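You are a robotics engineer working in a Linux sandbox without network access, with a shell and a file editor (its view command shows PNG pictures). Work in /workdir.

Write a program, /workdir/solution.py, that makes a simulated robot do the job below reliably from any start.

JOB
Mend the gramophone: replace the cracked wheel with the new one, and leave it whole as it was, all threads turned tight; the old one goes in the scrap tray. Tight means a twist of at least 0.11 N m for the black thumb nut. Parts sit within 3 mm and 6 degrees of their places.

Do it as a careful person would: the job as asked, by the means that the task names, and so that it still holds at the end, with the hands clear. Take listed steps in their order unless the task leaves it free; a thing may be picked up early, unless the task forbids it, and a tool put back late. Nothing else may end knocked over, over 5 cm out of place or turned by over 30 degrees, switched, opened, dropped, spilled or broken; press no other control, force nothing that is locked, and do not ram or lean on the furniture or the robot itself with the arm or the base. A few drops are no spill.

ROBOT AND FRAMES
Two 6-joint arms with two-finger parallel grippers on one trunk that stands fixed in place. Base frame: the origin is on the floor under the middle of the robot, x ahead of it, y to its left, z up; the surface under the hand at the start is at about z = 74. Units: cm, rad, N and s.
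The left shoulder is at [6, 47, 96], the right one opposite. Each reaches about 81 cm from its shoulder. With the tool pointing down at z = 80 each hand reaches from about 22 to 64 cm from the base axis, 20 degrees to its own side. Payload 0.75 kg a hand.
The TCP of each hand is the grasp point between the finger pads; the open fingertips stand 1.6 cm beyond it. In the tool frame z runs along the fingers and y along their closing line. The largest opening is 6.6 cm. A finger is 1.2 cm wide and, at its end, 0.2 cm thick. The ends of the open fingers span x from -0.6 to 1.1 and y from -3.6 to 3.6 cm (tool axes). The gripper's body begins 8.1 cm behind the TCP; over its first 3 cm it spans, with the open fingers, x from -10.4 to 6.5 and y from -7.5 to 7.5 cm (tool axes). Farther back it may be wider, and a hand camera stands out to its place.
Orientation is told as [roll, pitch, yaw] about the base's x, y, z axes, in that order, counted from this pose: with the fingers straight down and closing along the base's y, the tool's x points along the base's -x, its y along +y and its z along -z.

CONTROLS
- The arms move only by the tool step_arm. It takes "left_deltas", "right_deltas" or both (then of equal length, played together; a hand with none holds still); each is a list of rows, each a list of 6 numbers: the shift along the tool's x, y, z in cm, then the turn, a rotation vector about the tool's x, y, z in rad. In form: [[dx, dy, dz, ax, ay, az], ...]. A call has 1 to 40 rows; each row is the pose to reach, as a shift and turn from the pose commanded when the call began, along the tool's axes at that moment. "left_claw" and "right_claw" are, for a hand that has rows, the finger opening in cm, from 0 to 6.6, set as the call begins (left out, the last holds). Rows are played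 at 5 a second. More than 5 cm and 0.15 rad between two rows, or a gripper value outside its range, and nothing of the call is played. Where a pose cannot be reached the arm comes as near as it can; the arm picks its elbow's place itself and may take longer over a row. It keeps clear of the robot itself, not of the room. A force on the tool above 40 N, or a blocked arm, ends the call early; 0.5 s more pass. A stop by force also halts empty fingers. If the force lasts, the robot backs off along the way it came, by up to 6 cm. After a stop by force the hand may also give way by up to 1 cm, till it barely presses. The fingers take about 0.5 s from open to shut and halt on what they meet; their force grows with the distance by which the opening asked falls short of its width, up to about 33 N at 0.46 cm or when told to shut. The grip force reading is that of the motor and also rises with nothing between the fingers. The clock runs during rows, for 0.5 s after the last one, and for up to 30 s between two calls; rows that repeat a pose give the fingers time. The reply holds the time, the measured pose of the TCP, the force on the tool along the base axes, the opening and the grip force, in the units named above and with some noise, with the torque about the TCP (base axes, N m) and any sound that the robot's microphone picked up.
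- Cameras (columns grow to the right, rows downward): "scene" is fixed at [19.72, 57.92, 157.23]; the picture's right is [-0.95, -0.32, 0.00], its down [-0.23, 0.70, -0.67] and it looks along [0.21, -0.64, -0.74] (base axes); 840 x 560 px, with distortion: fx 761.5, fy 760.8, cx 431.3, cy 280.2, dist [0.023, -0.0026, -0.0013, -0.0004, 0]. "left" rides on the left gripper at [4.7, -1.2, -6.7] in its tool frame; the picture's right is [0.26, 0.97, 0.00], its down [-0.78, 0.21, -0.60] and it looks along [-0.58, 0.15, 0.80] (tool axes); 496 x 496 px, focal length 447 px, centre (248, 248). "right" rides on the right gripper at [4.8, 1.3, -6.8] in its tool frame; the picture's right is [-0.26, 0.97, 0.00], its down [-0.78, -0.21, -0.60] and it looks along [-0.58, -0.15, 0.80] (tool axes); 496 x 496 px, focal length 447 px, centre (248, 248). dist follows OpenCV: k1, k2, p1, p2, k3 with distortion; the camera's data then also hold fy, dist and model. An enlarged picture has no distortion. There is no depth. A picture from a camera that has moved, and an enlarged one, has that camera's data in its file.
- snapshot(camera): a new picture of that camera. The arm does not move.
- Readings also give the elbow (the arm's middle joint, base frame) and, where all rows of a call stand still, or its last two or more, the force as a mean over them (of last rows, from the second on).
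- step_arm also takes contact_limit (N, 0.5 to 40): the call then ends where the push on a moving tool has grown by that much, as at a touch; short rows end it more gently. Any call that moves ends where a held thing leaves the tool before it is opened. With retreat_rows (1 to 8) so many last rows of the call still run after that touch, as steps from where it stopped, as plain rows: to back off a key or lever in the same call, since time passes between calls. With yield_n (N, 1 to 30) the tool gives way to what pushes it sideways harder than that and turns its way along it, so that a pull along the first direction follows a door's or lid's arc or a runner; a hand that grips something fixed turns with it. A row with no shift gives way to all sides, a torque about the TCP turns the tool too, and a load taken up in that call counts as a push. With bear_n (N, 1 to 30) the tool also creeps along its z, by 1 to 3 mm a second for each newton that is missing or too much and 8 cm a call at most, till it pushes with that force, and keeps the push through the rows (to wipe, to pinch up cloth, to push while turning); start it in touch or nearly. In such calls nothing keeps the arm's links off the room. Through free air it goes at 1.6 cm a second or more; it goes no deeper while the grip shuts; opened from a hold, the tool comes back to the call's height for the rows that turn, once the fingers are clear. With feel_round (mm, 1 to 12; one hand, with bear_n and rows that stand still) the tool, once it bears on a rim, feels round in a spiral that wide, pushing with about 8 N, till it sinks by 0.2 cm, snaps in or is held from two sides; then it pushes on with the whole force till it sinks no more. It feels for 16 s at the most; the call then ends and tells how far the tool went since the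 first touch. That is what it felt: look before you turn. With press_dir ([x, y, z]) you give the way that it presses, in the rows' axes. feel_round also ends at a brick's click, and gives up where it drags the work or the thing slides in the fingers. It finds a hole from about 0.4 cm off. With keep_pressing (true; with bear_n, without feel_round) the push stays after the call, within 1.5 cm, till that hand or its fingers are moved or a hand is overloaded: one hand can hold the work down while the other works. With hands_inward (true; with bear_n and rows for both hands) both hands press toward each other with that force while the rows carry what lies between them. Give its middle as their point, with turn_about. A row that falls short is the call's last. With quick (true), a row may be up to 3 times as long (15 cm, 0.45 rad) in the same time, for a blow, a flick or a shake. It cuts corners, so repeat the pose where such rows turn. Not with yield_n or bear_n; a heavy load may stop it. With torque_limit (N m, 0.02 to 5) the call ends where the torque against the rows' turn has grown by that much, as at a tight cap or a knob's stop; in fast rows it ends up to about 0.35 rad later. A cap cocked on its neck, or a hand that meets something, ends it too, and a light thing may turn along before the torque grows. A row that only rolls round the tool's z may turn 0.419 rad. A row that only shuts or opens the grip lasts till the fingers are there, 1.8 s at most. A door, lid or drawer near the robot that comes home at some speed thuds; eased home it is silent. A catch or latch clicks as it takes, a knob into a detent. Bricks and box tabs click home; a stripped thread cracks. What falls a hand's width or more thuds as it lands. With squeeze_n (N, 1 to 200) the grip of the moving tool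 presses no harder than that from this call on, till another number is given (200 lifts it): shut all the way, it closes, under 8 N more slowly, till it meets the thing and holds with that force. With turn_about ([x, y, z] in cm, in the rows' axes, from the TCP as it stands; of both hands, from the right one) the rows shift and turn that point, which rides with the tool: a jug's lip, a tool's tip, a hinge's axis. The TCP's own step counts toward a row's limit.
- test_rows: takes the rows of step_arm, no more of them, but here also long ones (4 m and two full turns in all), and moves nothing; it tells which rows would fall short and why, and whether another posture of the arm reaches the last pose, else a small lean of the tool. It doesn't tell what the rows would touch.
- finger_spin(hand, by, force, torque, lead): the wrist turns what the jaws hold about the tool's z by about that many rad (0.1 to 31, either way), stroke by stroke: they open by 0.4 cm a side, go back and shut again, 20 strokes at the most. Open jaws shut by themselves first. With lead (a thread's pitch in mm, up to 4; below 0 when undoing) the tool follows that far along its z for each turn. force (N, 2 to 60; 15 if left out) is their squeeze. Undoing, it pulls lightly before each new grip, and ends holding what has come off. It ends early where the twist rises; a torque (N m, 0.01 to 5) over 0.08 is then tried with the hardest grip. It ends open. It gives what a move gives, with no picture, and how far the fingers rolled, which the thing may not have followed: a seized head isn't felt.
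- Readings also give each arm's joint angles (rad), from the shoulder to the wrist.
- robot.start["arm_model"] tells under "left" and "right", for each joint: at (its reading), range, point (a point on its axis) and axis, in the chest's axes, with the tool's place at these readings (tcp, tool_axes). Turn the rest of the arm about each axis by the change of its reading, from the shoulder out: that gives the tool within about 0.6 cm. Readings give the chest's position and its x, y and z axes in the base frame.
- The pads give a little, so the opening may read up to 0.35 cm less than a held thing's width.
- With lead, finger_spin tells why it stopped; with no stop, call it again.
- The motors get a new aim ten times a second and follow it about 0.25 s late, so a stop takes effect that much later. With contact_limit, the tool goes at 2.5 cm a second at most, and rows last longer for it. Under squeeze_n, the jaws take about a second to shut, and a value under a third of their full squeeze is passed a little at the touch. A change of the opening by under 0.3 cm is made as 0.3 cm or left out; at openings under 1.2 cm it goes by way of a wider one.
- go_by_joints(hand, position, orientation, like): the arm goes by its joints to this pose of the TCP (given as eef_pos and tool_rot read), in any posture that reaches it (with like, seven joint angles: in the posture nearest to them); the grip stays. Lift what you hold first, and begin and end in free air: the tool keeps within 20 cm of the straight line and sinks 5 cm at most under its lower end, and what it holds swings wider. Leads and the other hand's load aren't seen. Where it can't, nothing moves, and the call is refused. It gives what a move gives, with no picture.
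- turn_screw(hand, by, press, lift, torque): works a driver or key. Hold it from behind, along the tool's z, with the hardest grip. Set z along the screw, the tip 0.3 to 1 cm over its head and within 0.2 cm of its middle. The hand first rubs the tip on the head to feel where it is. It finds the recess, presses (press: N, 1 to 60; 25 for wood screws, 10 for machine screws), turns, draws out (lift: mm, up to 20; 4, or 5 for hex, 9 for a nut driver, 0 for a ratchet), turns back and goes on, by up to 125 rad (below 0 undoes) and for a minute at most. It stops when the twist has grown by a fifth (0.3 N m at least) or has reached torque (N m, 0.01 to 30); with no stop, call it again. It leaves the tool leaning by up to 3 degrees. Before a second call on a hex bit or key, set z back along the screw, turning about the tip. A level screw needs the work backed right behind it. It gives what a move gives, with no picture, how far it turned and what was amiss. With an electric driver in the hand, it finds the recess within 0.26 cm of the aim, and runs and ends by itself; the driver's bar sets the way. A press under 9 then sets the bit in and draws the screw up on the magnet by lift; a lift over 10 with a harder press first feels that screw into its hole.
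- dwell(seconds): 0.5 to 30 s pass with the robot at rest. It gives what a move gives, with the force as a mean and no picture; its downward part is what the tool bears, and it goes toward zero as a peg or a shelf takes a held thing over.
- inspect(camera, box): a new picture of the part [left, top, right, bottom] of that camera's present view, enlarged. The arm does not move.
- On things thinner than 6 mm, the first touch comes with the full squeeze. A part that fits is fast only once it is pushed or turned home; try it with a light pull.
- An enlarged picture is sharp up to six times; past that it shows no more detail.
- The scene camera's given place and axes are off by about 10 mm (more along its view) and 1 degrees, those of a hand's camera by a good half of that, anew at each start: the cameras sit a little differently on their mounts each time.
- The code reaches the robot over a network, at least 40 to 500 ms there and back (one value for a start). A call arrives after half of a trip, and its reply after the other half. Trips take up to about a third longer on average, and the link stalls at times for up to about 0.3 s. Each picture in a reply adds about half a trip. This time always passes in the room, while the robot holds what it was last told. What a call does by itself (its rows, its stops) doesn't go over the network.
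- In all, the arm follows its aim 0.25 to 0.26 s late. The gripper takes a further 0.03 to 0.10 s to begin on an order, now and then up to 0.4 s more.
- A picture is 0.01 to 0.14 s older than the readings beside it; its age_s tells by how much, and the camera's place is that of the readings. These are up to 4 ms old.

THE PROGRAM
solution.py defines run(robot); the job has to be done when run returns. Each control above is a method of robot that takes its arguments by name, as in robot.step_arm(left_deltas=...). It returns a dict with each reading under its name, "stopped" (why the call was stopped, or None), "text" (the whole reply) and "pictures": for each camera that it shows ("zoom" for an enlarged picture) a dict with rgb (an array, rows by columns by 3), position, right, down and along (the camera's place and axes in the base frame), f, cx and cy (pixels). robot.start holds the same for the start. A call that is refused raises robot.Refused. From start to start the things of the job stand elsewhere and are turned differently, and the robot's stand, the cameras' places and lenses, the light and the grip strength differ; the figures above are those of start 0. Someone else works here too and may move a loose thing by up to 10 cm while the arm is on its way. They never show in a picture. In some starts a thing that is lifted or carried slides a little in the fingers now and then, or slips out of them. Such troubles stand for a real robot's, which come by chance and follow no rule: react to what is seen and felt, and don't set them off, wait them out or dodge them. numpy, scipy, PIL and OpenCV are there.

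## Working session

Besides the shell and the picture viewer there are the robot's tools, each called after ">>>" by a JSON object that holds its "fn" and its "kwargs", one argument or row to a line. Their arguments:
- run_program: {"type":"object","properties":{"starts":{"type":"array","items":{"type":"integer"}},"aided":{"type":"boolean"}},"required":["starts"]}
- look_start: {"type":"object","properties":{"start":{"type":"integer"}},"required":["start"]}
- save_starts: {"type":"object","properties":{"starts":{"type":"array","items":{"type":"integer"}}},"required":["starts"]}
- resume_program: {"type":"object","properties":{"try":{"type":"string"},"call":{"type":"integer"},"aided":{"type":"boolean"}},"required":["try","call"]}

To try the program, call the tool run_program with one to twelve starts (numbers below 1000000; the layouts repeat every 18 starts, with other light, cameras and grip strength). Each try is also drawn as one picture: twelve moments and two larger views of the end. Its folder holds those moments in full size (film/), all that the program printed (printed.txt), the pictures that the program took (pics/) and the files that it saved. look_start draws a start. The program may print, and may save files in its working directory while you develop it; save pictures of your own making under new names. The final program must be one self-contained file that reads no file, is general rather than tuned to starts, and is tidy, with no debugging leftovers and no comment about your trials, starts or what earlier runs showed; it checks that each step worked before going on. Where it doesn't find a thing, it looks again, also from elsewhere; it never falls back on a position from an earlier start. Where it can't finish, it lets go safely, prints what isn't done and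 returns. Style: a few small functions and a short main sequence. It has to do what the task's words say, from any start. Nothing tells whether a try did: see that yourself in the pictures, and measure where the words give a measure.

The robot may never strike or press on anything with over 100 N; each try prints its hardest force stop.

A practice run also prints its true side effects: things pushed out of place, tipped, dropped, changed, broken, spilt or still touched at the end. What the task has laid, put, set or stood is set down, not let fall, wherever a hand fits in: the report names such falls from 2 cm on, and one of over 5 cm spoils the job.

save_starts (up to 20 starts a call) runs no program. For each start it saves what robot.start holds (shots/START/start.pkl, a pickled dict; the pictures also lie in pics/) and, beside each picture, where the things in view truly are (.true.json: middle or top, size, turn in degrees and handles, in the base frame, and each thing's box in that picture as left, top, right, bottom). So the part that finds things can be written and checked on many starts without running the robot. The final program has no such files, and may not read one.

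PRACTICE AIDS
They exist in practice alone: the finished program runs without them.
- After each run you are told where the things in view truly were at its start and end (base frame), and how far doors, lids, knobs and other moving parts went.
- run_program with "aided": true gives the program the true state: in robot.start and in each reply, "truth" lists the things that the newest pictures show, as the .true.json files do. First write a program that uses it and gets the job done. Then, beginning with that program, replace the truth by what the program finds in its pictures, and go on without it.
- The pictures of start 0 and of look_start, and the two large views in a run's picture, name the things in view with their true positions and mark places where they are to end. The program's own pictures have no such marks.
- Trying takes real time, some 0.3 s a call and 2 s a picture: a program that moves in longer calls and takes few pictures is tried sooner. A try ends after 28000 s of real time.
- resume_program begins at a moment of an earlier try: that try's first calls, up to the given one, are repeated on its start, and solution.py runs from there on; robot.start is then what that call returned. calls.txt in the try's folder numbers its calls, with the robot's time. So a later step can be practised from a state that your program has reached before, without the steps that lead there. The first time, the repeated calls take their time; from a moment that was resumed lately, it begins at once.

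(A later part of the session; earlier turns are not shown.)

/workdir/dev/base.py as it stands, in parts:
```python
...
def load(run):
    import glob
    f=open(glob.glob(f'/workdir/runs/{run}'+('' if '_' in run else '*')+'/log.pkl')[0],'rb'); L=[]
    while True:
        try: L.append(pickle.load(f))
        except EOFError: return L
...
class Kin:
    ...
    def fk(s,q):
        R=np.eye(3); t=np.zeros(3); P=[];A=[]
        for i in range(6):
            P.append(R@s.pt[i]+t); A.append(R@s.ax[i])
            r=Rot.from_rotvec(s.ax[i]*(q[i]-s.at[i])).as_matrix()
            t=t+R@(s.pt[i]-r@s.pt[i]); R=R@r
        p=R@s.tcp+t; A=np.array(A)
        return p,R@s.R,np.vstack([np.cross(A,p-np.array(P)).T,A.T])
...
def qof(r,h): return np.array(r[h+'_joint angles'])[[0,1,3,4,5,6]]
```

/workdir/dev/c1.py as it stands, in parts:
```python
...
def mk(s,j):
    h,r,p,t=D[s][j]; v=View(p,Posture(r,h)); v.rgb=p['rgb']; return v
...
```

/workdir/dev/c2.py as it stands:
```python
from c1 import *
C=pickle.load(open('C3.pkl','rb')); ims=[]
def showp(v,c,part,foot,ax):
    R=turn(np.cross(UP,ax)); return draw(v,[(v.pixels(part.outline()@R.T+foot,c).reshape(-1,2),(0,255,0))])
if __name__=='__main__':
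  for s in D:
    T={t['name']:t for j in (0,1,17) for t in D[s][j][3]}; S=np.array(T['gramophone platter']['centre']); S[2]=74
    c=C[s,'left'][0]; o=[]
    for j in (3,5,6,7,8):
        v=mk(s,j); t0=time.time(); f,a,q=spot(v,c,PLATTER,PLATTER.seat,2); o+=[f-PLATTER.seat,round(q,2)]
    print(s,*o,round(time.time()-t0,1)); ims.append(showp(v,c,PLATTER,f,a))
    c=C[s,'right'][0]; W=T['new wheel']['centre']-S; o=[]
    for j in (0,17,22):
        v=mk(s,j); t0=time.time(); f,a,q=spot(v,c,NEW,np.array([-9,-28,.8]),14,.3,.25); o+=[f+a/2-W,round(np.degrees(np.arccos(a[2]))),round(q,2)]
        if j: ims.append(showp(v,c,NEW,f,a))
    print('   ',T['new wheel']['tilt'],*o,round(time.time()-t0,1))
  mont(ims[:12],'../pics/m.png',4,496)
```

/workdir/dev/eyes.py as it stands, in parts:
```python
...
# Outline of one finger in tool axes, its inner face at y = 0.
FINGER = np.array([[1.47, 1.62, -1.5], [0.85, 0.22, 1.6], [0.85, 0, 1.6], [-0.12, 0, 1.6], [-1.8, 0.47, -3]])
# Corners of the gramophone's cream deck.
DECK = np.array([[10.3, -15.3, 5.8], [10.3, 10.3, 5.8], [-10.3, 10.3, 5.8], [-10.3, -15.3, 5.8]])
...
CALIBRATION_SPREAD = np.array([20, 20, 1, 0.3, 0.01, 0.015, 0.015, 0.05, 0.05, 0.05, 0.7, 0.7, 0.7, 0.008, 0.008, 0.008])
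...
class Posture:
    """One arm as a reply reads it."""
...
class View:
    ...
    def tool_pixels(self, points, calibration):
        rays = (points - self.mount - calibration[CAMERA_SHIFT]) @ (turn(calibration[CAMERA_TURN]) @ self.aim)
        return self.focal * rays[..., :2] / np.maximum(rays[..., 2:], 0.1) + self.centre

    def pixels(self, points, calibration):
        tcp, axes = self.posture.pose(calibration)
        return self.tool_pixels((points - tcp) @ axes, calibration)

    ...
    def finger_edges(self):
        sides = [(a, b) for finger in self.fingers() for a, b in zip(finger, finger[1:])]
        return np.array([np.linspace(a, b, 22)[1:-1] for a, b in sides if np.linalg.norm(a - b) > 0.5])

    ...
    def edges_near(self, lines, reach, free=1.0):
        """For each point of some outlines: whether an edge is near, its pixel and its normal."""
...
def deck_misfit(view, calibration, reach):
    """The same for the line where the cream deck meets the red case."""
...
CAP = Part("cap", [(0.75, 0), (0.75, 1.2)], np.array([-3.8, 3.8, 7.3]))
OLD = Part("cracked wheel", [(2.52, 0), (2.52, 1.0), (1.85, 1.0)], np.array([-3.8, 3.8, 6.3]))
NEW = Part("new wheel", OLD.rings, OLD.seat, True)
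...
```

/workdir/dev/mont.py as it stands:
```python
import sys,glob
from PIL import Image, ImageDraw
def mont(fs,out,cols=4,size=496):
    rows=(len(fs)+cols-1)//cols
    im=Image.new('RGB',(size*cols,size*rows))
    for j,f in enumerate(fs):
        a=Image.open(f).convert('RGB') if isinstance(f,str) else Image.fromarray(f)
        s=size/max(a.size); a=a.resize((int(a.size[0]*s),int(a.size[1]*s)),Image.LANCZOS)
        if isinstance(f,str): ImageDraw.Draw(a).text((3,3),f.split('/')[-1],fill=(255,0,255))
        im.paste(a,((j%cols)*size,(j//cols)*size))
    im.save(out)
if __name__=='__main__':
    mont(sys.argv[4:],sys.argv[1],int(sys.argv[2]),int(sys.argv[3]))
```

View /workdir/pics/m.png

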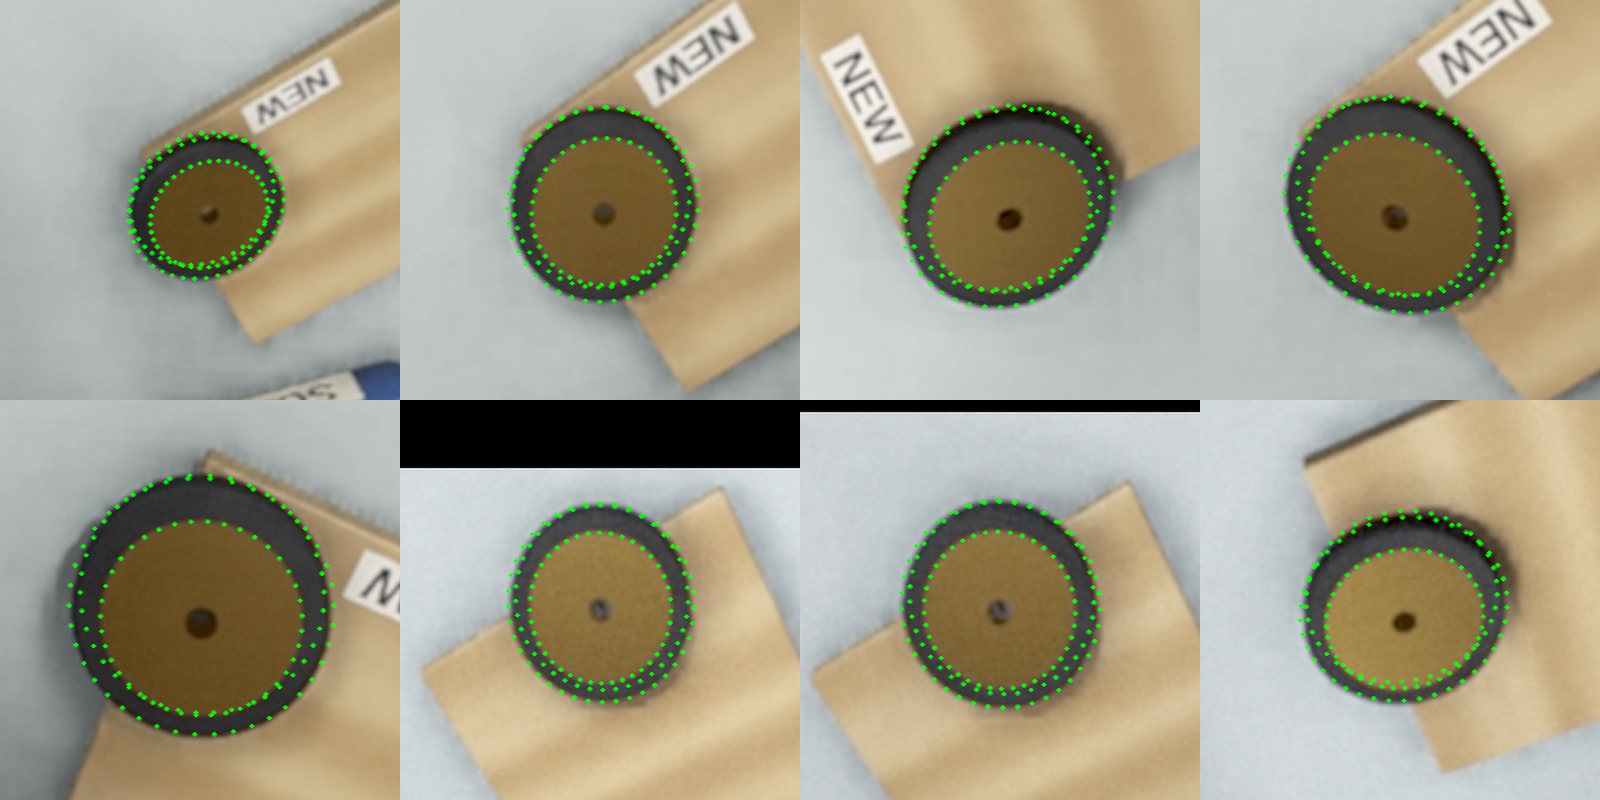

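```bash
cd /workdir/dev; sed -i 's/\[(2.52, 0), (2.52, 1.0), (1.85, 1.0)\]/[(2.5, 0.1), (2.52, 0.75), (1.95, 1.0)]/; s/\[\[1.47, 1.62, -1.5\], \[0.85, 0.22, 1.6\], \[0.85, 0, 1.6\], \[-0.12, 0, 1.6\], \[-1.8, 0.47, -3\]\]/[[1.43, 1.62, -1.5], [0.8, 0.22, 1.6], [0.8, 0, 1.6], [-0.17, 0, 1.6], [-1.84, 0.47, -3]]/' eyes.py
cat > c4.py <<'E'
from c1 import *
from scipy.sparse import lil_matrix
C=pickle.load(open('C3.pkl','rb')); K=list(C)
F0=FINGER.copy(); D0=DECK.copy()
fi=[(0,0),(0,1),(1,1),(2,1),(3,0),(3,1),(4,0),(4,1)]
def setg(x):
    FINGER[:]=F0
    for k,i in enumerate(fi): FINGER[i]+=x[k]
n=len(fi); items=[]
for k in K:
    c,c0,fj,js=C[k]; fs=[]
    for j in fj:
        v=mk(k[0],j); fs.append((v,v.edges_near(v.tool_pixels(v.finger_edges(),c),5)))
    items.append((c0,fs,[deck_misfit(mk(k[0],j),c,3) for j in js]))
def f(x):
    setg(x); out=[]
    for i,(c0,fs,ds) in enumerate(items):
        y=x[n+16*i:][:16]; c=c0+y*CALIBRATION_SPREAD
        out.append(np.concatenate([np.arcsinh(1.33*((v.tool_pixels(v.finger_edges().reshape(-1,3),c)-q)*nn).sum(1)[ok]) for v,(ok,q,nn) in fs]+[np.arcsinh(1.33*d(c)) for d in ds]+[1.5*y]))
    return out
x=np.concatenate([np.zeros(n)]+[(C[k][0]-C[k][1])/CALIBRATION_SPREAD for k in K]); L=np.cumsum([0]+[len(o) for o in f(x)]); sp=lil_matrix((L[-1],len(x))); sp[:,:n]=1
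for i in range(len(K)): sp[L[i]:L[i+1],n+16*i:n+16*i+16]=1
from scipy.optimize._numdiff import approx_derivative
ff=lambda x:np.concatenate(f(x))
print((ff(x)**2).sum())
o=least_squares(ff,x,jac=lambda x:approx_derivative(ff,x,method='2-point',sparsity=sp).toarray(),max_nfev=15); print(2*o.cost); setg(o.x); print(FINGER.round(3).tolist())
for i,k in enumerate(K):
    c=o.x[n+16*i:][:16]*CALIBRATION_SPREAD; print(k,np.degrees(c[3:10]).round(1),c[10:13],np.degrees(c[13:]).round(1),np.median(abs(o.fun[L[i]:L[i]+200])).round(2))
E
python3 c1.py >/dev/null 2>&1; python3 c4.py;  python3 c2.py
```

```text
2798.1821876852136
2681.3766770041175
[[1.435, 1.651, -1.5], [0.8, 0.306, 1.6], [0.8, 0.006, 1.6], [-0.15, 0.002, 1.6], [-1.805, 0.465, -3.0]]
(0, 'left') [-0.1  0.  -0.4 -0.1 -1.1  2.  -1.7] [ 1.01 -0.04 -1.18] [ 0.1 -0.  -0. ] 0.31
(0, 'right') [ 1.2 -0.  -0.2 -0.1  3.5 -0.5 -2.3] [-0.48 -0.58  0.13] [ 0.1  0.1 -0.3] 0.19
(2, 'left') [ 1.1  0.  -0.2 -0.4  2.2  0.5 -2.8] [-0.63 -0.53  0.88] [ 0.1 -0.1  0.2] 0.57
(2, 'right') [-1.   0.   0.2 -0.7 -3.3 -2.6  3.4] [-0.05  0.34  0.85] [-0.5 -0.1 -0.2] 0.74
(5, 'left') [-0.5 -0.  -0.7  0.  -2.2  2.8 -0. ] [ 0.04 -0.66 -0.25] [-0.3  0.4  0.2] 0.88
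(5, 'right') [-0.9 -0.  -0.4  0.5 -1.7  1.4  0.1] [ 0.43 -0.19 -0.63] [-0.4 -0.2  0.1] 0.36
(7, 'left') [ 1.5 -0.1  0.2 -0.2 -3.8 -2.8  0.4] [ 0.67 -0.06 -0.34] [-0.   0.3 -0. ] 0.44
(7, 'right') [ 3.9 -0.  -0.3  0.4  0.4 -2.6 -0.2] [-0.1  -0.23  0.75] [-0.3  0.3  0.2] 0.47
(9, 'left') [ 2.6 -0.1 -0.6  0.1 -1.3  0.2 -3.2] [ 0.32  0.43 -1.61] [0.5 0.6 0.1] 0.67
(9, 'right') [ 2.5 -0.  -0.4  0.1  0.4  1.5  3.1] [-0.57  0.59  1.07] [-0.3 -0.1 -0.2] 0.49
(13, 'left') [-0.7 -0.  -0.2 -0.  -2.2 -0.5  1.9] [ 0.48 -0.04  0.01] [ 0.  -0.4 -0.1] 0.83
(13, 'right') [-1.3  0.  -0.5  0.3 -2.6 -1.7 -2.7] [-0.41  0.24 -0.02] [ 0.6 -0.5 -0.6] 0.63
(16, 'left') [-0.1 -0.  -0.6  0.1 -1.   1.8  0.1] [-0.68  0.36 -0.08] [0.3 0.2 0.3] 0.29
(16, 'right') [ 0.9 -0.   0.3 -0.4  1.6  1.6 -5.5] [-0.46  0.41  1.14] [-0.3 -0.2 -0.2] 0.53
(17, 'left') [-15.4  -0.   -0.3   0.2  -3.5  -2.3   1.7] [-0.62  0.52  1.38] [-0.2  0.2 -0.2] 0.25
(17, 'right') [-15.6   0.   -0.6   0.8  -0.3   0.6   4.6] [ 0.38 -0.14  0.48] [ 0.6 -0.3 -0.6] 0.2
0 [0.03 0.07 0.12] 0.61 [-0.15  0.05 -0.03] 0.37 [-0.05  0.07  0.05] 0.43 [-0.09 -0.01  0.  ] 0.33 [-0.04  0.06 -0.  ] 0.45 0.7
    17 [-0.06 -0.22  0.03] 16 0.74 [-0.11 -0.23  0.12] 16 0.88 [-0.16 -0.41  0.05] 5 0.74 0.7
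2 [0.01 0.07 0.12] 0.56 [-0.22  0.13 -0.  ] 0.36 [ 0.19  0.   -0.05] 0.25 [-0.06  0.01  0.06] 0.35 [0.   0.18 0.  ] 0.38 0.7
    19 [-0.1  -0.13  0.02] 12 0.82 [-0.09 -0.04 -0.04] 11 0.82 [-0.17 -0.16  0.01] 11 0.78 0.8
5 [0.75 1.   0.01] 0.3 [-0.18  0.06 -0.04] 0.37 [-0.09  0.03 -0.  ] 0.42 [-0.11  0.06  0.  ] 0.36 [-0.01  0.08 -0.01] 0.37 0.6
    15 [-0.17 -0.08  0.06] 11 0.84 [-0.17 -0.08  0.08] 9 0.84 [-0.11 -0.12  0.06] 9 0.86 0.7
7 [-0.    0.1   0.08] 0.66 [ 0.01  0.08 -0.15] 0.38 [-0.07  0.26  0.09] 0.4 [-0.23  0.09  0.06] 0.35 [-0.02  0.06  0.  ] 0.42 0.7
    0 [-0.49  0.14 -0.09] 4 0.85 [-0.27 -0.07 -0.08] 4 0.88 [-0.17 -0.21 -0.05] 5 0.86 0.7
9 [0.01 0.12 0.09] 0.66 [-0.05  0.09 -0.  ] 0.44 [-0.03  0.09  0.03] 0.43 [-0.03  0.1   0.01] 0.41 [-0.01  0.08 -0.  ] 0.42 0.7
    0 [-0.11 -0.11 -0.07] 4 0.88 [-0.09 -0.14 -0.07] 4 0.88 [-0.02 -0.07 -0.05] 3 0.88 0.7
13 [-0.02  0.01  0.08] 0.65 [-0.01  0.11 -0.1 ] 0.38 [-0.08  0.16  0.07] 0.43 [-0.15  0.08  0.03] 0.41 [-0.02  0.12 -0.02] 0.42 0.7
    0 [ 0.02 -0.33 -0.1 ] 0 0.51 [-0.04 -0.22 -0.05] 5 0.88 [-0.03 -0.1  -0.1 ] 2 0.86 0.8
16 [-0.05  0.1   0.07] 0.65 [-0.07  0.08  0.  ] 0.38 [-0.04  0.16 -0.07] 0.33 [-0.03  0.11  0.01] 0.35 [-0.05  0.15 -0.03] 0.38 0.7
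    17 [-0.17 -0.11  0.09] 10 0.64 [-0.14 -0.14  0.13] 16 0.84 [-0.15 -0.33  0.12] 6 0.77 0.8
17 [0.04 0.09 0.13] 0.68 [-0.14  0.02 -0.02] 0.4 [-0.02  0.06 -0.01] 0.34 [-0.14  0.17  0.08] 0.32 [-0.04  0.13 -0.05] 0.38 0.8
    0 [ 0.34 -0.37 -0.03] 3 0.86 [ 0.19 -0.12 -0.1 ] 2 0.89 [ 0.18 -0.01 -0.04] 3 0.88 0.7
```

```bash
cd /workdir/dev; cat > c5.py <<'E'
from c1 import *
from base import load,ori,Kin,qof
import json,glob
for s in range(18):
    if s==3: continue
    T={}
    for f in glob.glob(f'../shots/{s}/**/*.true.json',recursive=True):
        j=json.load(open(f)); j=j if isinstance(j,list) else j.get('things',j)
        for t in j: T[t['name']]=t
    S=np.array(T['gramophone platter']['centre'][:2]); g=lambda n:(np.array(T[n]['centre'][:2])-[S[0],0],T[n]['yaw']) if n in T else None
    print(s,S,g('new wheel'),g('spares board'))
for run in ('024_start0','024_start7'):
  L=load(run); K=Kin(L[0][2]['arm_model']['left']); print(K.pt[:2])
  for n,k,o in L[:45]:
    if n=='step_arm' and 'left_deltas' in k:
        P=Posture(o,'left'); W=np.r_[o['left_force'],100*np.array(o['left_ft_torque'])]; print(len(k['left_deltas']),P.tcp,W[:3],P.jacobian.T@W/100,abs(P.jacobian-K.fk(qof(o,'left'))[2]*np.sign((P.jacobian*K.fk(qof(o,'left'))[2]).sum(0))).max().round(2))
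print(np.array([mk(5,j).mount for j in range(1,15)]).std(0))
E
python3 c5.py
```

```text
0 [43.5 15.5] (array([-11.6,  -6.3]), -52.0) (array([ -9.6, -12.7]), -105.0)
1 [43.5 10.5] (array([ -9.7, -15.8]), -28.0) (array([-12.7, -19.8]), -98.0)
2 [48.5 15.5] (array([ -4.5, -13. ]), -162.0) (array([ -8.9, -10.9]), -105.0)
4 [43.5 15.5] (array([-13.4,  -9.1]), -179.0) (array([ -9., -12.]), -90.0)
5 [43.5 10.5] (array([-10.8, -21. ]), 50.0) (array([ -9.2, -14.8]), -84.0)
6 [43.5 15.5] (array([-6.7, -8.2]), 161.0) (array([ -9.4, -12.1]), -108.0)
7 [53.5 15.5] (array([-10.1, -14.4]), -108.0) (array([ -9.4, -10.1]), -73.0)
8 [48.5 15.5] (array([ -5.7, -17.2]), -48.0) (array([ -8.6, -12.5]), -91.0)
9 [43.5 10.5] (array([-12.3, -22.4]), 111.0) (array([ -8.6, -22.3]), -79.0)
10 [48.5 10.5] (array([ -8.8, -23. ]), 73.0) (array([ -9. , -18.4]), -116.0)
11 [43.5 15.5] (array([ -6.1, -15.1]), -98.0) (array([-10.8, -12.7]), -85.0)
12 [43.5 10.5] (array([ -9.3, -11.2]), -18.0) (array([-10., -17.]), -89.0)
13 [43.5 20.5] (array([-10.2,  -8.3]), -21.0) (array([ -6.3, -10.3]), -85.0)
14 [48.5 10.5] (array([-13.3, -18. ]), 151.0) (array([ -9.3, -15.3]), -89.0)
15 [43.5 10.5] (array([-13. , -14.7]), 98.0) (array([-10.9, -15.7]), -100.0)
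16 [48.5 10.5] (array([ -8.7, -11.2]), 129.0) (array([-10.7, -16.6]), -97.0)
17 [48.5 20.5] (array([-13.1, -12. ]), 173.0) (array([-12.4,  -7.1]), -82.0)
[[ 6.   47.   91.19]
 [ 6.   47.   96.  ]]
2 [ 28.06  14.46 107.89] [-2.   4.6 -2.8] [0.29 0.55 1.71 0.15 1.01 0.07] 0.05
3 [ 27.88  13.74 107.84] [-0.4  3.1 -3. ] [0.51 0.77 1.28 0.24 0.47 0.04] 0.06
3 [ 30.5   15.27 102.53] [ 1.4 -1.5  1.5] [ 0.14 -0.42 -0.86  0.01 -0.36 -0.06] 0.08
3 [ 30.57  15.61 101.86] [ 0.5 -1.3  1.3] [-0.11 -0.39 -0.65 -0.1  -0.22 -0.05] 0.07
6 [34.43 23.23 99.8 ] [ 1.  -2.1 -0.7] [-0.3   0.27 -0.41 -0.11 -0.49 -0.06] 0.03
3 [ 34.58  23.6  100.18] [ 2.8 -2.3  1.5] [ 0.05 -0.35 -1.31 -0.05 -0.67 -0.05] 0.05
6 [43.01 28.65 99.85] [-4.5  1.4 -1.5] [-0.26  0.43  1.57 -0.16  0.92 -0.05] 0.06
3 [43.78 28.57 99.69] [-4.2  1.5 -2.6] [-0.21  0.84  1.75 -0.06  0.8   0.  ] 0.06
5 [43.52 15.64 94.3 ] [-5.2  4.9 -2.3] [0.19 1.2  2.44 0.06 1.39 0.02] 0.06
11 [43.67 15.33 92.22] [ 1.1 -1.2  1.3] [-0.02 -0.65 -0.77 -0.09 -0.28 -0.08] 0.04
3 [43.29 15.65 91.27] [ 0.7  0.1 -0.1] [ 0.34  0.09 -0.04  0.08 -0.03 -0.08] 0.04
11 [43.47 15.47 91.51] [ 1.3 -0.5 -2. ] [ 0.14  0.85  0.15  0.14 -0.33  0.08] 0.05
3 [43.6  15.43 92.47] [ 2.3 -0.7 -0.9] [ 0.43  0.29 -0.4   0.18 -0.51  0.03] 0.04
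11 [43.43 15.44 92.46] [-0.5  0.3  0.7] [-0.14 -0.28 -0.01  0.05  0.15  0.09] 0.06
3 [43.43 15.55 91.56] [-1.2  1.2 -0.3] [0.   0.2  0.53 0.06 0.31 0.07] 0.09
11 [43.55 15.4  91.54] [ 2.5 -2.1 -1.2] [-0.05  0.37 -0.63  0.01 -0.73  0.05] 0.08
3 [43.47 15.44 92.22] [ 0.2  0.  -1.3] [-0.02  0.59  0.3   0.04 -0.07  0.08] 0.06
11 [37.51 27.3  98.6 ] [ 4.4 -3.7  0.3] [-0.24 -0.04 -1.7  -0.21 -1.22 -0.06] 0.04
3 [37.45 27.6  98.19] [-1.  -0.4 -1.3] [-0.25  0.39  0.48 -0.14  0.05 -0.07] 0.04
6 [ 26.69  39.25 104.17] [ 2.7 -1.5  1.1] [-0.02 -0.06 -1.05 -0.14 -0.68 -0.08] 0.03
3 [ 26.33  39.79 104.26] [ 0.  -1.   1.4] [-0.18 -0.22 -0.44 -0.24 -0.01 -0.02] 0.04
6 [31.51 37.94 88.21] [0.8 1.  2.2] [ 0.34 -0.56 -0.62  0.19 -0.02 -0.01] 0.03
3 [31.28 37.39 87.6 ] [ 3.2 -0.2  1. ] [ 0.19 -0.51 -1.4   0.23 -0.59  0.07] 0.07
1 [31.15 37.41 87.77] [ 2.3 -0.5 -2.1] [ 0.05  0.33 -0.46  0.09 -0.52  0.04] 0.04
3 [31.26 37.57 88.02] [-2.8 -0.3 -2.3] [-0.34  0.73  1.42 -0.2   0.41  0.  ] 0.05
1 [31.4  37.54 88.06] [-1.8  0.1 -0.7] [-0.08  0.39  0.89 -0.13  0.4  -0.06] 0.04
3 [31.58 37.46 87.93] [-1.7 -0.2 -2.5] [-0.17  0.75  1.12 -0.11  0.24 -0.04] 0.06
1 [31.63 37.45 87.94] [ 0.3 -1.3 -1.3] [-0.28  0.37  0.09 -0.2  -0.08 -0.02] 0.05
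[[ 6.  47.  91.2]
 [ 6.  47.  96. ]]
2 [ 28.35  13.7  107.89] [ 3.8 -4.2  1.9] [ 0.25 -0.13 -1.55  0.16 -1.15  0.08] 0.03
3 [ 27.69  14.11 108.36] [ 0.6 -1.5  0.5] [-0.2  -0.03 -0.45 -0.13 -0.35  0.07] 0.06
5 [ 40.04  16.05 101.63] [-3.9  3.  -1.9] [-0.08  0.65  1.62 -0.07  1.03 -0.11] 0.04
3 [ 40.64  15.32 101.6 ] [-0.1 -0.6 -0.5] [-0.17  0.27  0.1  -0.04 -0.05 -0.07] 0.04
6 [ 44.63  23.29 100.11] [ 3.8 -2.3  0.4] [ 0.05 -0.05 -1.16  0.07 -0.94 -0.04] 0.04
3 [ 44.5   23.58 100.13] [ 3.6 -2.7  0.4] [-0.19  0.07 -1.06 -0.13 -0.83 -0.01] 0.09
6 [ 53.38  28.5  100.19] [-6.3  3.2 -2.5] [ 0.41  0.95  1.99  0.12  1.38 -0.06] 0.05
3 [53.58 28.44 99.77] [-1.5  0.4  0.2] [-0.02 -0.16  0.23 -0.05  0.31 -0.07] 0.04
5 [53.59 15.74 94.07] [-5.7  3.7 -1.3] [-0.03  0.84  1.44  0.03  1.32  0.01] 0.07
11 [53.46 15.66 91.74] [-3.8  1.6 -0.2] [-0.39  0.32  0.85 -0.12  0.84 -0.04] 0.05
3 [53.54 15.5  92.1 ] [-8.3  5.8 -1.4] [ 0.16  1.13  2.18  0.01  1.96 -0.02] 0.06
11 [53.42 15.43 91.69] [-6.3  4.1 -1.8] [-0.09  1.32  1.89 -0.06  1.47  0.05] 0.05
3 [53.49 15.37 91.68] [ 7.5 -5.9  1.3] [-0.43 -1.1  -2.11 -0.1  -1.85  0.  ] 0.07
11 [53.28 15.52 91.7 ] [-0.8  1.3 -1.2] [0.27 0.75 0.62 0.1  0.28 0.09] 0.08
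3 [53.62 15.57 91.87] [-1.9  1.  -1.6] [-0.15  0.94  0.81  0.02  0.36  0.03] 0.04
11 [53.54 15.6  91.94] [ 0.2  0.2 -2.1] [ 0.09  1.13  0.55  0.   -0.08  0.07] 0.05
3 [53.54 15.4  92.2 ] [ 1.   0.5 -1.2] [ 0.54  0.68  0.28  0.22 -0.09  0.01] 0.05
11 [47.56 26.99 98.6 ] [ 6.4 -3.9  0. ] [-0.27  0.24 -1.7  -0.17 -1.44 -0.07] 0.04
3 [47.4  27.83 97.92] [ 3.1 -1.8 -1.2] [-0.13  0.57 -0.55 -0.1  -0.76 -0.02] 0.05
6 [ 36.72  39.49 104.51] [ 3.9 -1.2  1.7] [-0.04 -0.23 -1.46 -0.02 -0.87 -0.04] 0.09
3 [ 36.29  39.63 104.06] [ 1.2 -0.7  0.8] [-0.09 -0.21 -0.6  -0.14 -0.33 -0.03] 0.08
6 [41.23 37.78 88.26] [0.  0.2 2.2] [ 0.02 -0.74 -0.49  0.07  0.06  0.05] 0.03
3 [41.1  37.47 87.48] [-2.5  1.4 -0.7] [ 0.28  0.44  1.14  0.1   0.5  -0.03] 0.09
1 [41.42 37.39 87.71] [-0.5 -0.5 -2.1] [-0.28  0.75  0.6  -0.06  0.02  0.05] 0.05
3 [41.77 37.6  88.29] [ 1.4 -0.2 -0.6] [ 0.01  0.19 -0.28  0.   -0.2   0.05] 0.05
1 [41.74 37.43 88.3 ] [ 2.3 -0.3  0.6] [ 0.11 -0.44 -1.02 -0.   -0.5  -0.  ] 0.07
3 [41.36 37.43 87.98] [-0.4 -0.4  0. ] [-0.15 -0.01  0.07 -0.12  0.02 -0.03] 0.04
1 [41.48 37.44 87.99] [0.2 0.2 0.8] [ 0.07 -0.27 -0.22  0.03  0.    0.02] 0.06
[0.02 0.02 0.01]
```

```bash
cd /workdir/dev; cat > c6.py <<'E'
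from c2 import *
c=C[0,'right'][0]; a,b=mk(0,15),mk(0,22)
for u,w in (((268,222),(400,386)),((153,351),(254,492)),((219,265),(330,429))):
    o=least_squares(lambda P:np.r_[a.pixels(P,c)-u,b.pixels(P,c)-w],np.array([0,-12,9.])); print(o.x,o.fun)
E
python3 c6.py; python3 - <<'E'
import sys; sys.path.insert(0,'/workdir/dev')
from base import *
for run in ('016_start12','017_start12'):
  for i,(n,k,o) in enumerate(load(run)):
    if n=='step_arm':
        h='left' if 'left_deltas' in k else 'right'; print(run[:3],i,h,np.round(k[h+'_deltas'][-1],2),o[h+'_eef_pos'],o[h+'_force'],o[h+'_ft_torque'],o['stopped'],[l for l in o['text'].split('\n') if 'heard' in l])
print([k for k in o])
E
```

```text
[ -6.81 -12.67   8.27] [-1.39  1.37  1.39 -1.24]
[  6.31 -12.99   9.61] [-1.01  0.89  0.99 -0.81]
[ -1.96 -13.4    8.72] [-5.98  5.63  5.91 -5.09]
016 1 right [-3.35  3.99 12.45  0.29 -1.05 -2.42] [29.97, -6.56, 93.59] [-1.0, 1.1, 2.5] [-0.04, 0.05, -0.02] None []
016 2 right [ 0.13  0.14  0.31 -0.01 -0.    0.01] [30.01, -6.58, 93.19] [-2.1, 0.0, 1.3] [0.07, -0.02, -0.02] None []
016 4 right [-0.52 -0.3  15.1  -0.    0.   -0.01] [35.35, 2.63, 82.48] [-2.4, -3.5, 1.8] [-0.05, 0.01, 0.04] None []
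016 5 right [-0.46 -0.79 -0.01  0.01 -0.   -0.01] [35.45, 3.44, 83.04] [-2.4, -3.5, 1.8] [-0.04, 0.04, 0.06] None []
016 6 right [-0.2  -0.05 -0.13  0.    0.    0.  ] [35.21, 3.6, 83.02] [-1.1, -2.5, 1.2] [-0.08, 0.03, 0.01] None []
016 9 right [-0.    0.98  0.42 -0.02 -0.    0.  ] [35.15, 3.48, 82.29] [-2.2, -1.8, 2.3] [0.09, -0.04, 0.0] None []
016 10 right [ 0.    0.98  0.42 -0.02  0.    0.  ] [34.97, 3.25, 81.34] [-1.0, -1.1, 2.4] [-0.01, 0.03, 0.02] None []
016 11 right [ 0.    0.99  0.42 -0.02  0.    0.  ] [34.96, 3.19, 81.03] [0.5, -1.0, 4.9] [-0.06, 0.0, 0.04] None []
016 12 right [ 0.    0.99  0.43 -0.02  0.    0.  ] [34.99, 3.27, 81.05] [-1.9, -3.3, 11.0] [0.1, -0.04, -0.01] None []
016 13 right [ 0.    0.99  0.42 -0.02  0.    0.  ] [35.07, 3.27, 81.01] [-1.8, -6.0, 17.5] [0.1, 0.05, 0.03] None []
016 14 right [ 0.    0.99  0.41 -0.02  0.    0.  ] [35.06, 3.28, 81.01] [-0.9, -5.8, 21.9] [0.06, -0.01, 0.0] None []
016 16 left [-0.25 -0.01 -0.49 -0.   -0.01  0.  ] [39.51, 14.29, 83.12] [-2.1, 3.1, -0.4] [-0.05, -0.06, 0.06] None []
016 17 left [-0.25 -0.01 -0.49 -0.   -0.01  0.  ] [39.5, 14.29, 83.13] [-1.7, 1.9, -0.8] [-0.03, -0.09, 0.03] None []
016 18 left [-0.25 -0.01 -0.49 -0.   -0.01  0.  ] [39.51, 14.29, 83.13] [1.4, -0.3, -6.9] [0.07, 0.11, -0.03] None []
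016 19 left [-0.25 -0.01 -0.49 -0.   -0.01  0.  ] [39.5, 14.3, 83.13] [-2.0, 1.2, -7.3] [-0.03, -0.08, -0.01] None []
016 20 left [-0.25 -0.01 -0.49 -0.   -0.01  0.  ] [39.5, 14.3, 83.14] [-2.7, 1.8, -11.5] [-0.07, -0.13, 0.03] None []
016 21 left [-0.25 -0.01 -0.49 -0.   -0.01  0.  ] [39.5, 14.3, 83.15] [0.3, 0.1, -13.0] [0.11, 0.0, 0.04] None []
016 22 left [-0.25 -0.01 -0.49 -0.   -0.01  0.  ] [39.5, 14.29, 83.15] [-1.0, 1.1, -14.4] [-0.07, -0.03, 0.0] None []
016 23 left [-0.25 -0.01 -0.49 -0.   -0.01  0.  ] [39.5, 14.29, 83.16] [-2.5, 1.8, -19.7] [-0.12, -0.06, -0.02] None []
016 24 left [-0.25 -0.01 -0.49 -0.   -0.01  0.  ] [39.52, 14.29, 83.18] [2.9, -1.0, -18.2] [-0.03, 0.01, 0.03] None []
016 25 left [-0.25 -0.01 -0.49 -0.   -0.01  0.  ] [39.51, 14.3, 83.19] [1.2, -1.0, -19.2] [-0.05, -0.05, 0.11] None []
016 26 left [-0.25 -0.01 -0.49 -0.   -0.01  0.  ] [40.96, 12.96, 87.62] [0.8, 0.1, -2.5] [0.06, 0.03, -0.02] None ['heard: pop']
017 1 right [-0.03 -4.31 -4.17  0.    0.    0.  ] [33.97, 1.96, 81.87] [2.7, 4.8, -4.0] [0.04, -0.05, 0.06] None []
017 2 right [  1.37   1.76 -14.53   0.     0.     0.  ] [30.05, -7.53, 92.97] [2.4, 3.8, -0.4] [0.06, -0.03, -0.03] None []
017 3 right [  5.9    4.91 -20.01  -0.4    0.72   2.03] [26.88, -24.97, 105.01] [-1.2, 0.4, -3.1] [0.0, -0.05, 0.06] None []
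017 4 left [-0.4  -0.34 -7.81  0.   -0.01 -0.  ] [40.33, 13.44, 93.96] [3.9, -2.5, -0.7] [0.02, 0.06, -0.04] None ['heard: pop']
017 5 left [ 1.6   0.09  2.76  0.    0.09 -0.01] [39.6, 14.26, 91.56] [0.8, -0.5, 0.4] [-0.08, 0.0, -0.04] None []
017 7 left [11.9  -4.4   2.99  0.    0.01 -0.  ] [28.46, 19.77, 88.66] [1.7, -0.7, 0.0] [0.03, -0.03, -0.03] None []
017 8 left [ 0.81  0.53 10.62  0.    0.01 -0.  ] [28.2, 19.99, 77.89] [0.4, -3.1, -1.0] [0.08, 0.03, 0.03] None []
017 9 left [-0.21  0.08 -0.1  -0.    0.    0.01] [28.21, 20.13, 77.89] [0.0, 0.0, -1.2] [-0.08, -0.02, -0.03] None []
017 11 left [-0.18  0.1   2.2  -0.   -0.    0.  ] [28.25, 20.14, 75.85] [-2.1, 2.7, 1.8] [0.07, 0.06, -0.01] None []
017 12 left [-0.27 -0.04  0.17  0.   -0.01 -0.  ] [28.34, 19.93, 75.83] [-3.7, 2.8, 9.8] [0.16, 0.02, 0.04] None []
017 13 left [0. 0. 0. 0. 0. 0.] [27.77, 19.44, 75.85] [-7.8, 0.9, 6.0] [-0.05, -0.41, 0.07] None []
017 14 left [-0.37  0.49 -5.17 -0.01  0.   -0.01] [28.99, 20.38, 80.47] [0.1, 0.2, -2.7] [-0.06, -0.05, -0.03] None []
017 16 left [-0.36 -1.12 -7.48  0.   -0.    0.01] [28.69, 19.63, 87.96] [2.2, -2.6, -1.3] [-0.01, -0.06, 0.02] None []
017 18 left [-11.16   4.42   1.43   0.     0.     0.01] [39.37, 14.05, 86.69] [1.0, -0.5, 0.4] [0.06, 0.03, 0.05] None []
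017 19 left [ 0.08  0.25 -0.33 -0.   -0.   -0.  ] [39.6, 14.42, 86.85] [1.0, -1.1, -1.6] [-0.07, 0.0, 0.01] None []
017 21 left [ 0.23  0.08  4.95  0.   -0.01 -0.  ] [39.38, 14.36, 82.15] [3.4, -2.3, 0.6] [0.03, 0.07, 0.01] None []
017 22 left [-0.11  0.06  0.25 -0.    0.01 -0.  ] [39.31, 14.5, 81.85] [-2.9, 3.1, 0.3] [0.03, -0.04, 0.05] None []
017 23 left [-0.28  0.   -0.04 -0.   -0.01  0.  ] [39.59, 14.34, 81.84] [-0.6, 1.5, -0.9] [0.02, 0.06, 0.02] None []
017 24 left [0. 0. 0. 0. 0. 0.] [39.59, 14.31, 81.84] [-1.6, 1.7, 0.0] [-0.01, -0.06, 0.02] None []
017 26 left [-0.12 -0.21 -3.15  0.   -0.   -0.  ] [39.43, 14.39, 84.55] [2.9, -0.9, -1.6] [-0.02, 0.03, -0.05] None []
017 27 left [-0.13 -0.03 -0.44 -0.   -0.01  0.  ] [39.59, 14.34, 85.1] [1.9, -2.3, -2.6] [0.02, 0.01, -0.07] None []
017 29 left [ 0.04 -0.11  0.8   0.    0.    0.  ] [39.54, 14.04, 84.81] [-0.5, -0.2, -0.5] [-0.05, -0.09, 0.03] None []
017 30 left [ 0.21  0.12  0.49 -0.    0.01 -0.  ] [39.49, 14.16, 84.39] [0.6, -0.1, -0.6] [-0.06, 0.01, -0.04] None []
017 31 left [ 0.06  0.06  0.08  0.   -0.   -0.01] [39.57, 14.07, 84.39] [0.4, -1.3, 0.3] [0.08, 0.04, -0.1] None []
017 32 left [ 0.18  0.06  0.08 -0.    0.01 -0.  ] [39.41, 14.21, 84.16] [1.2, -0.6, -0.8] [0.05, 0.02, -0.02] None []
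017 33 left [-0.04  0.07 -0.14 -0.    0.   -0.  ] [39.3, 14.41, 84.13] [-1.9, 1.8, -0.4] [-0.08, -0.06, 0.02] None []
017 34 left [-0.26  0.02 -0.16 -0.   -0.01 -0.  ] [39.58, 14.14, 84.47] [-0.8, 0.5, -0.5] [0.07, 0.05, 0.01] None []
017 35 left [ 0.57  0.02  1.17  0.    0.03 -0.  ] [39.52, 14.22, 83.92] [0.4, 0.3, 1.4] [0.0, 0.0, 0.04] None []
017 36 left [ 0.57  0.03  1.17  0.    0.03 -0.  ] [39.41, 14.36, 83.62] [0.6, -0.4, 13.9] [0.08, 0.11, -0.03] None []
017 37 left [ 0.57  0.02  1.18  0.    0.03 -0.  ] [39.41, 14.37, 83.61] [-2.3, 1.8, 21.9] [0.02, -0.05, 0.01] None []
017 38 left [-1.9  -0.08 -3.93 -0.01 -0.1   0.  ] [39.54, 14.2, 83.82] [-1.5, 1.6, -2.7] [-0.02, -0.09, 0.03] None []
017 39 left [-0.03  0.08 -0.48 -0.   -0.01  0.  ] [39.83, 14.01, 84.77] [-0.9, -1.3, -1.4] [-0.04, -0.01, 0.07] None []
017 40 left [0.36 0.03 0.45 0.   0.01 0.  ] [39.77, 14.25, 84.71] [-1.6, 1.3, -0.4] [-0.01, 0.0, 0.03] None []
017 41 left [ 0.13 -0.09  0.41 -0.    0.   -0.01] [39.8, 14.35, 84.38] [1.2, -1.2, 0.7] [0.04, 0.07, -0.04] None []
017 42 left [ 0.06 -0.19  0.08  0.01  0.01 -0.  ] [39.55, 14.26, 84.37] [-1.4, 0.5, -0.5] [0.0, -0.05, -0.03] None []
017 43 left [ 0.57  0.02  1.17  0.    0.03 -0.  ] [39.44, 14.3, 83.75] [0.0, -0.5, 2.6] [-0.06, -0.01, 0.02] None []
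017 44 left [ 0.57  0.03  1.17  0.    0.03 -0.  ] [39.46, 14.3, 83.54] [2.2, -1.6, 9.3] [0.03, -0.09, -0.02] None []
017 45 left [ 0.58  0.03  1.17  0.    0.03 -0.  ] [39.54, 14.27, 83.43] [-0.3, 0.0, 19.5] [0.0, -0.22, -0.04] None []
017 46 left [-1.94 -0.08 -3.91 -0.01 -0.1   0.  ] [39.48, 14.33, 83.54] [0.0, 0.5, -3.6] [-0.03, -0.08, 0.01] None []
017 47 left [-0.19  0.17 -0.76 -0.   -0.01  0.  ] [39.78, 14.17, 84.8] [-1.8, 0.9, -2.2] [0.04, -0.06, 0.03] None []
017 48 left [ 0.2   0.12  0.48 -0.    0.01  0.  ] [39.85, 14.2, 84.79] [-1.7, 1.9, -1.5] [-0.04, -0.03, 0.03] None []
017 49 left [ 0.22  0.04  0.48  0.    0.01 -0.  ] [39.88, 14.27, 84.41] [-0.9, 0.3, -0.6] [-0.01, -0.08, 0.05] None []
017 50 left [ 0.17 -0.05  0.1  -0.    0.01 -0.  ] [39.86, 14.37, 84.39] [1.0, -0.5, -0.4] [-0.07, -0.05, 0.02] None []
017 51 left [ 0.08 -0.1   0.09  0.    0.   -0.  ] [39.78, 14.42, 84.27] [1.6, 0.1, -0.4] [-0.06, 0.03, 0.01] None []
017 52 left [ 0.57  0.02  1.17  0.    0.03 -0.  ] [39.52, 14.65, 83.64] [0.1, 0.4, 1.4] [-0.07, -0.06, 0.0] None []
017 53 left [ 0.58  0.02  1.18  0.    0.03 -0.  ] [39.53, 14.65, 83.62] [-3.2, 3.3, 14.8] [-0.09, -0.04, -0.1] None []
017 54 left [ 0.57  0.02  1.18  0.    0.03 -0.  ] [39.53, 14.65, 83.6] [-4.3, 4.1, 25.3] [-0.04, 0.06, -0.06] None []
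017 55 left [-1.91 -0.06 -3.92 -0.01 -0.1   0.  ] [39.72, 14.43, 83.77] [0.8, 0.1, -1.7] [0.07, 0.03, -0.04] None []
017 56 left [-0.06 -0.01 -0.53  0.   -0.01  0.  ] [39.77, 14.31, 84.29] [-0.9, 2.3, -1.5] [-0.02, 0.02, -0.01] None []
017 57 left [ 0.09  0.06 -0.02 -0.   -0.   -0.  ] [39.8, 14.29, 84.33] [1.0, 0.4, -2.8] [0.04, 0.07, 0.05] None []
017 58 left [ 0.13  0.05  0.02 -0.    0.    0.  ] [39.92, 14.19, 84.37] [4.5, -4.1, -1.6] [0.05, 0.04, 0.04] None []
017 59 left [0.28 0.03 0.05 0.   0.01 0.  ] [39.64, 14.51, 84.47] [1.3, -1.5, -2.0] [-0.1, -0.04, 0.04] None []
017 60 left [-0.14  0.03  0.18  0.    0.   -0.  ] [39.62, 14.58, 84.49] [-3.2, 3.0, -1.4] [-0.03, -0.04, 0.01] None []
017 61 left [-0.2 -0.   0.2  0.  -0.  -0. ] [39.84, 14.27, 84.28] [-1.5, 1.9, -1.3] [0.07, 0.06, -0.08] None []
017 62 left [ 0.57  0.03  1.17  0.    0.03 -0.  ] [39.72, 14.38, 83.82] [0.2, -1.1, 1.6] [0.01, 0.07, 0.0] None []
017 63 left [ 0.57  0.03  1.17  0.    0.03 -0.  ] [39.63, 14.32, 83.46] [-0.4, -0.2, 9.3] [0.01, 0.03, -0.04] None []
017 64 left [ 0.58  0.03  1.17  0.    0.03 -0.  ] [39.58, 14.31, 82.43] [6.2, -7.0, 5.4] [0.07, 0.01, 0.02] None []
017 65 left [-1.99 -0.08 -3.92 -0.01 -0.1   0.  ] [39.65, 14.25, 83.33] [-3.4, 1.9, -4.6] [-0.04, 0.0, -0.02] None []
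017 66 left [-0.18 -0.5  -8.66 -0.   -0.02  0.  ] [40.04, 13.91, 93.03] [2.3, -2.6, -1.2] [-0.06, -0.05, -0.07] None []
017 67 left [ 0.74 -0.09  0.97  0.    0.03  0.  ] [39.46, 14.35, 92.39] [1.8, -2.8, -0.1] [0.02, 0.04, 0.05] None []
['stopped', 'text', 'taken', 'truth', 'pictures']
```

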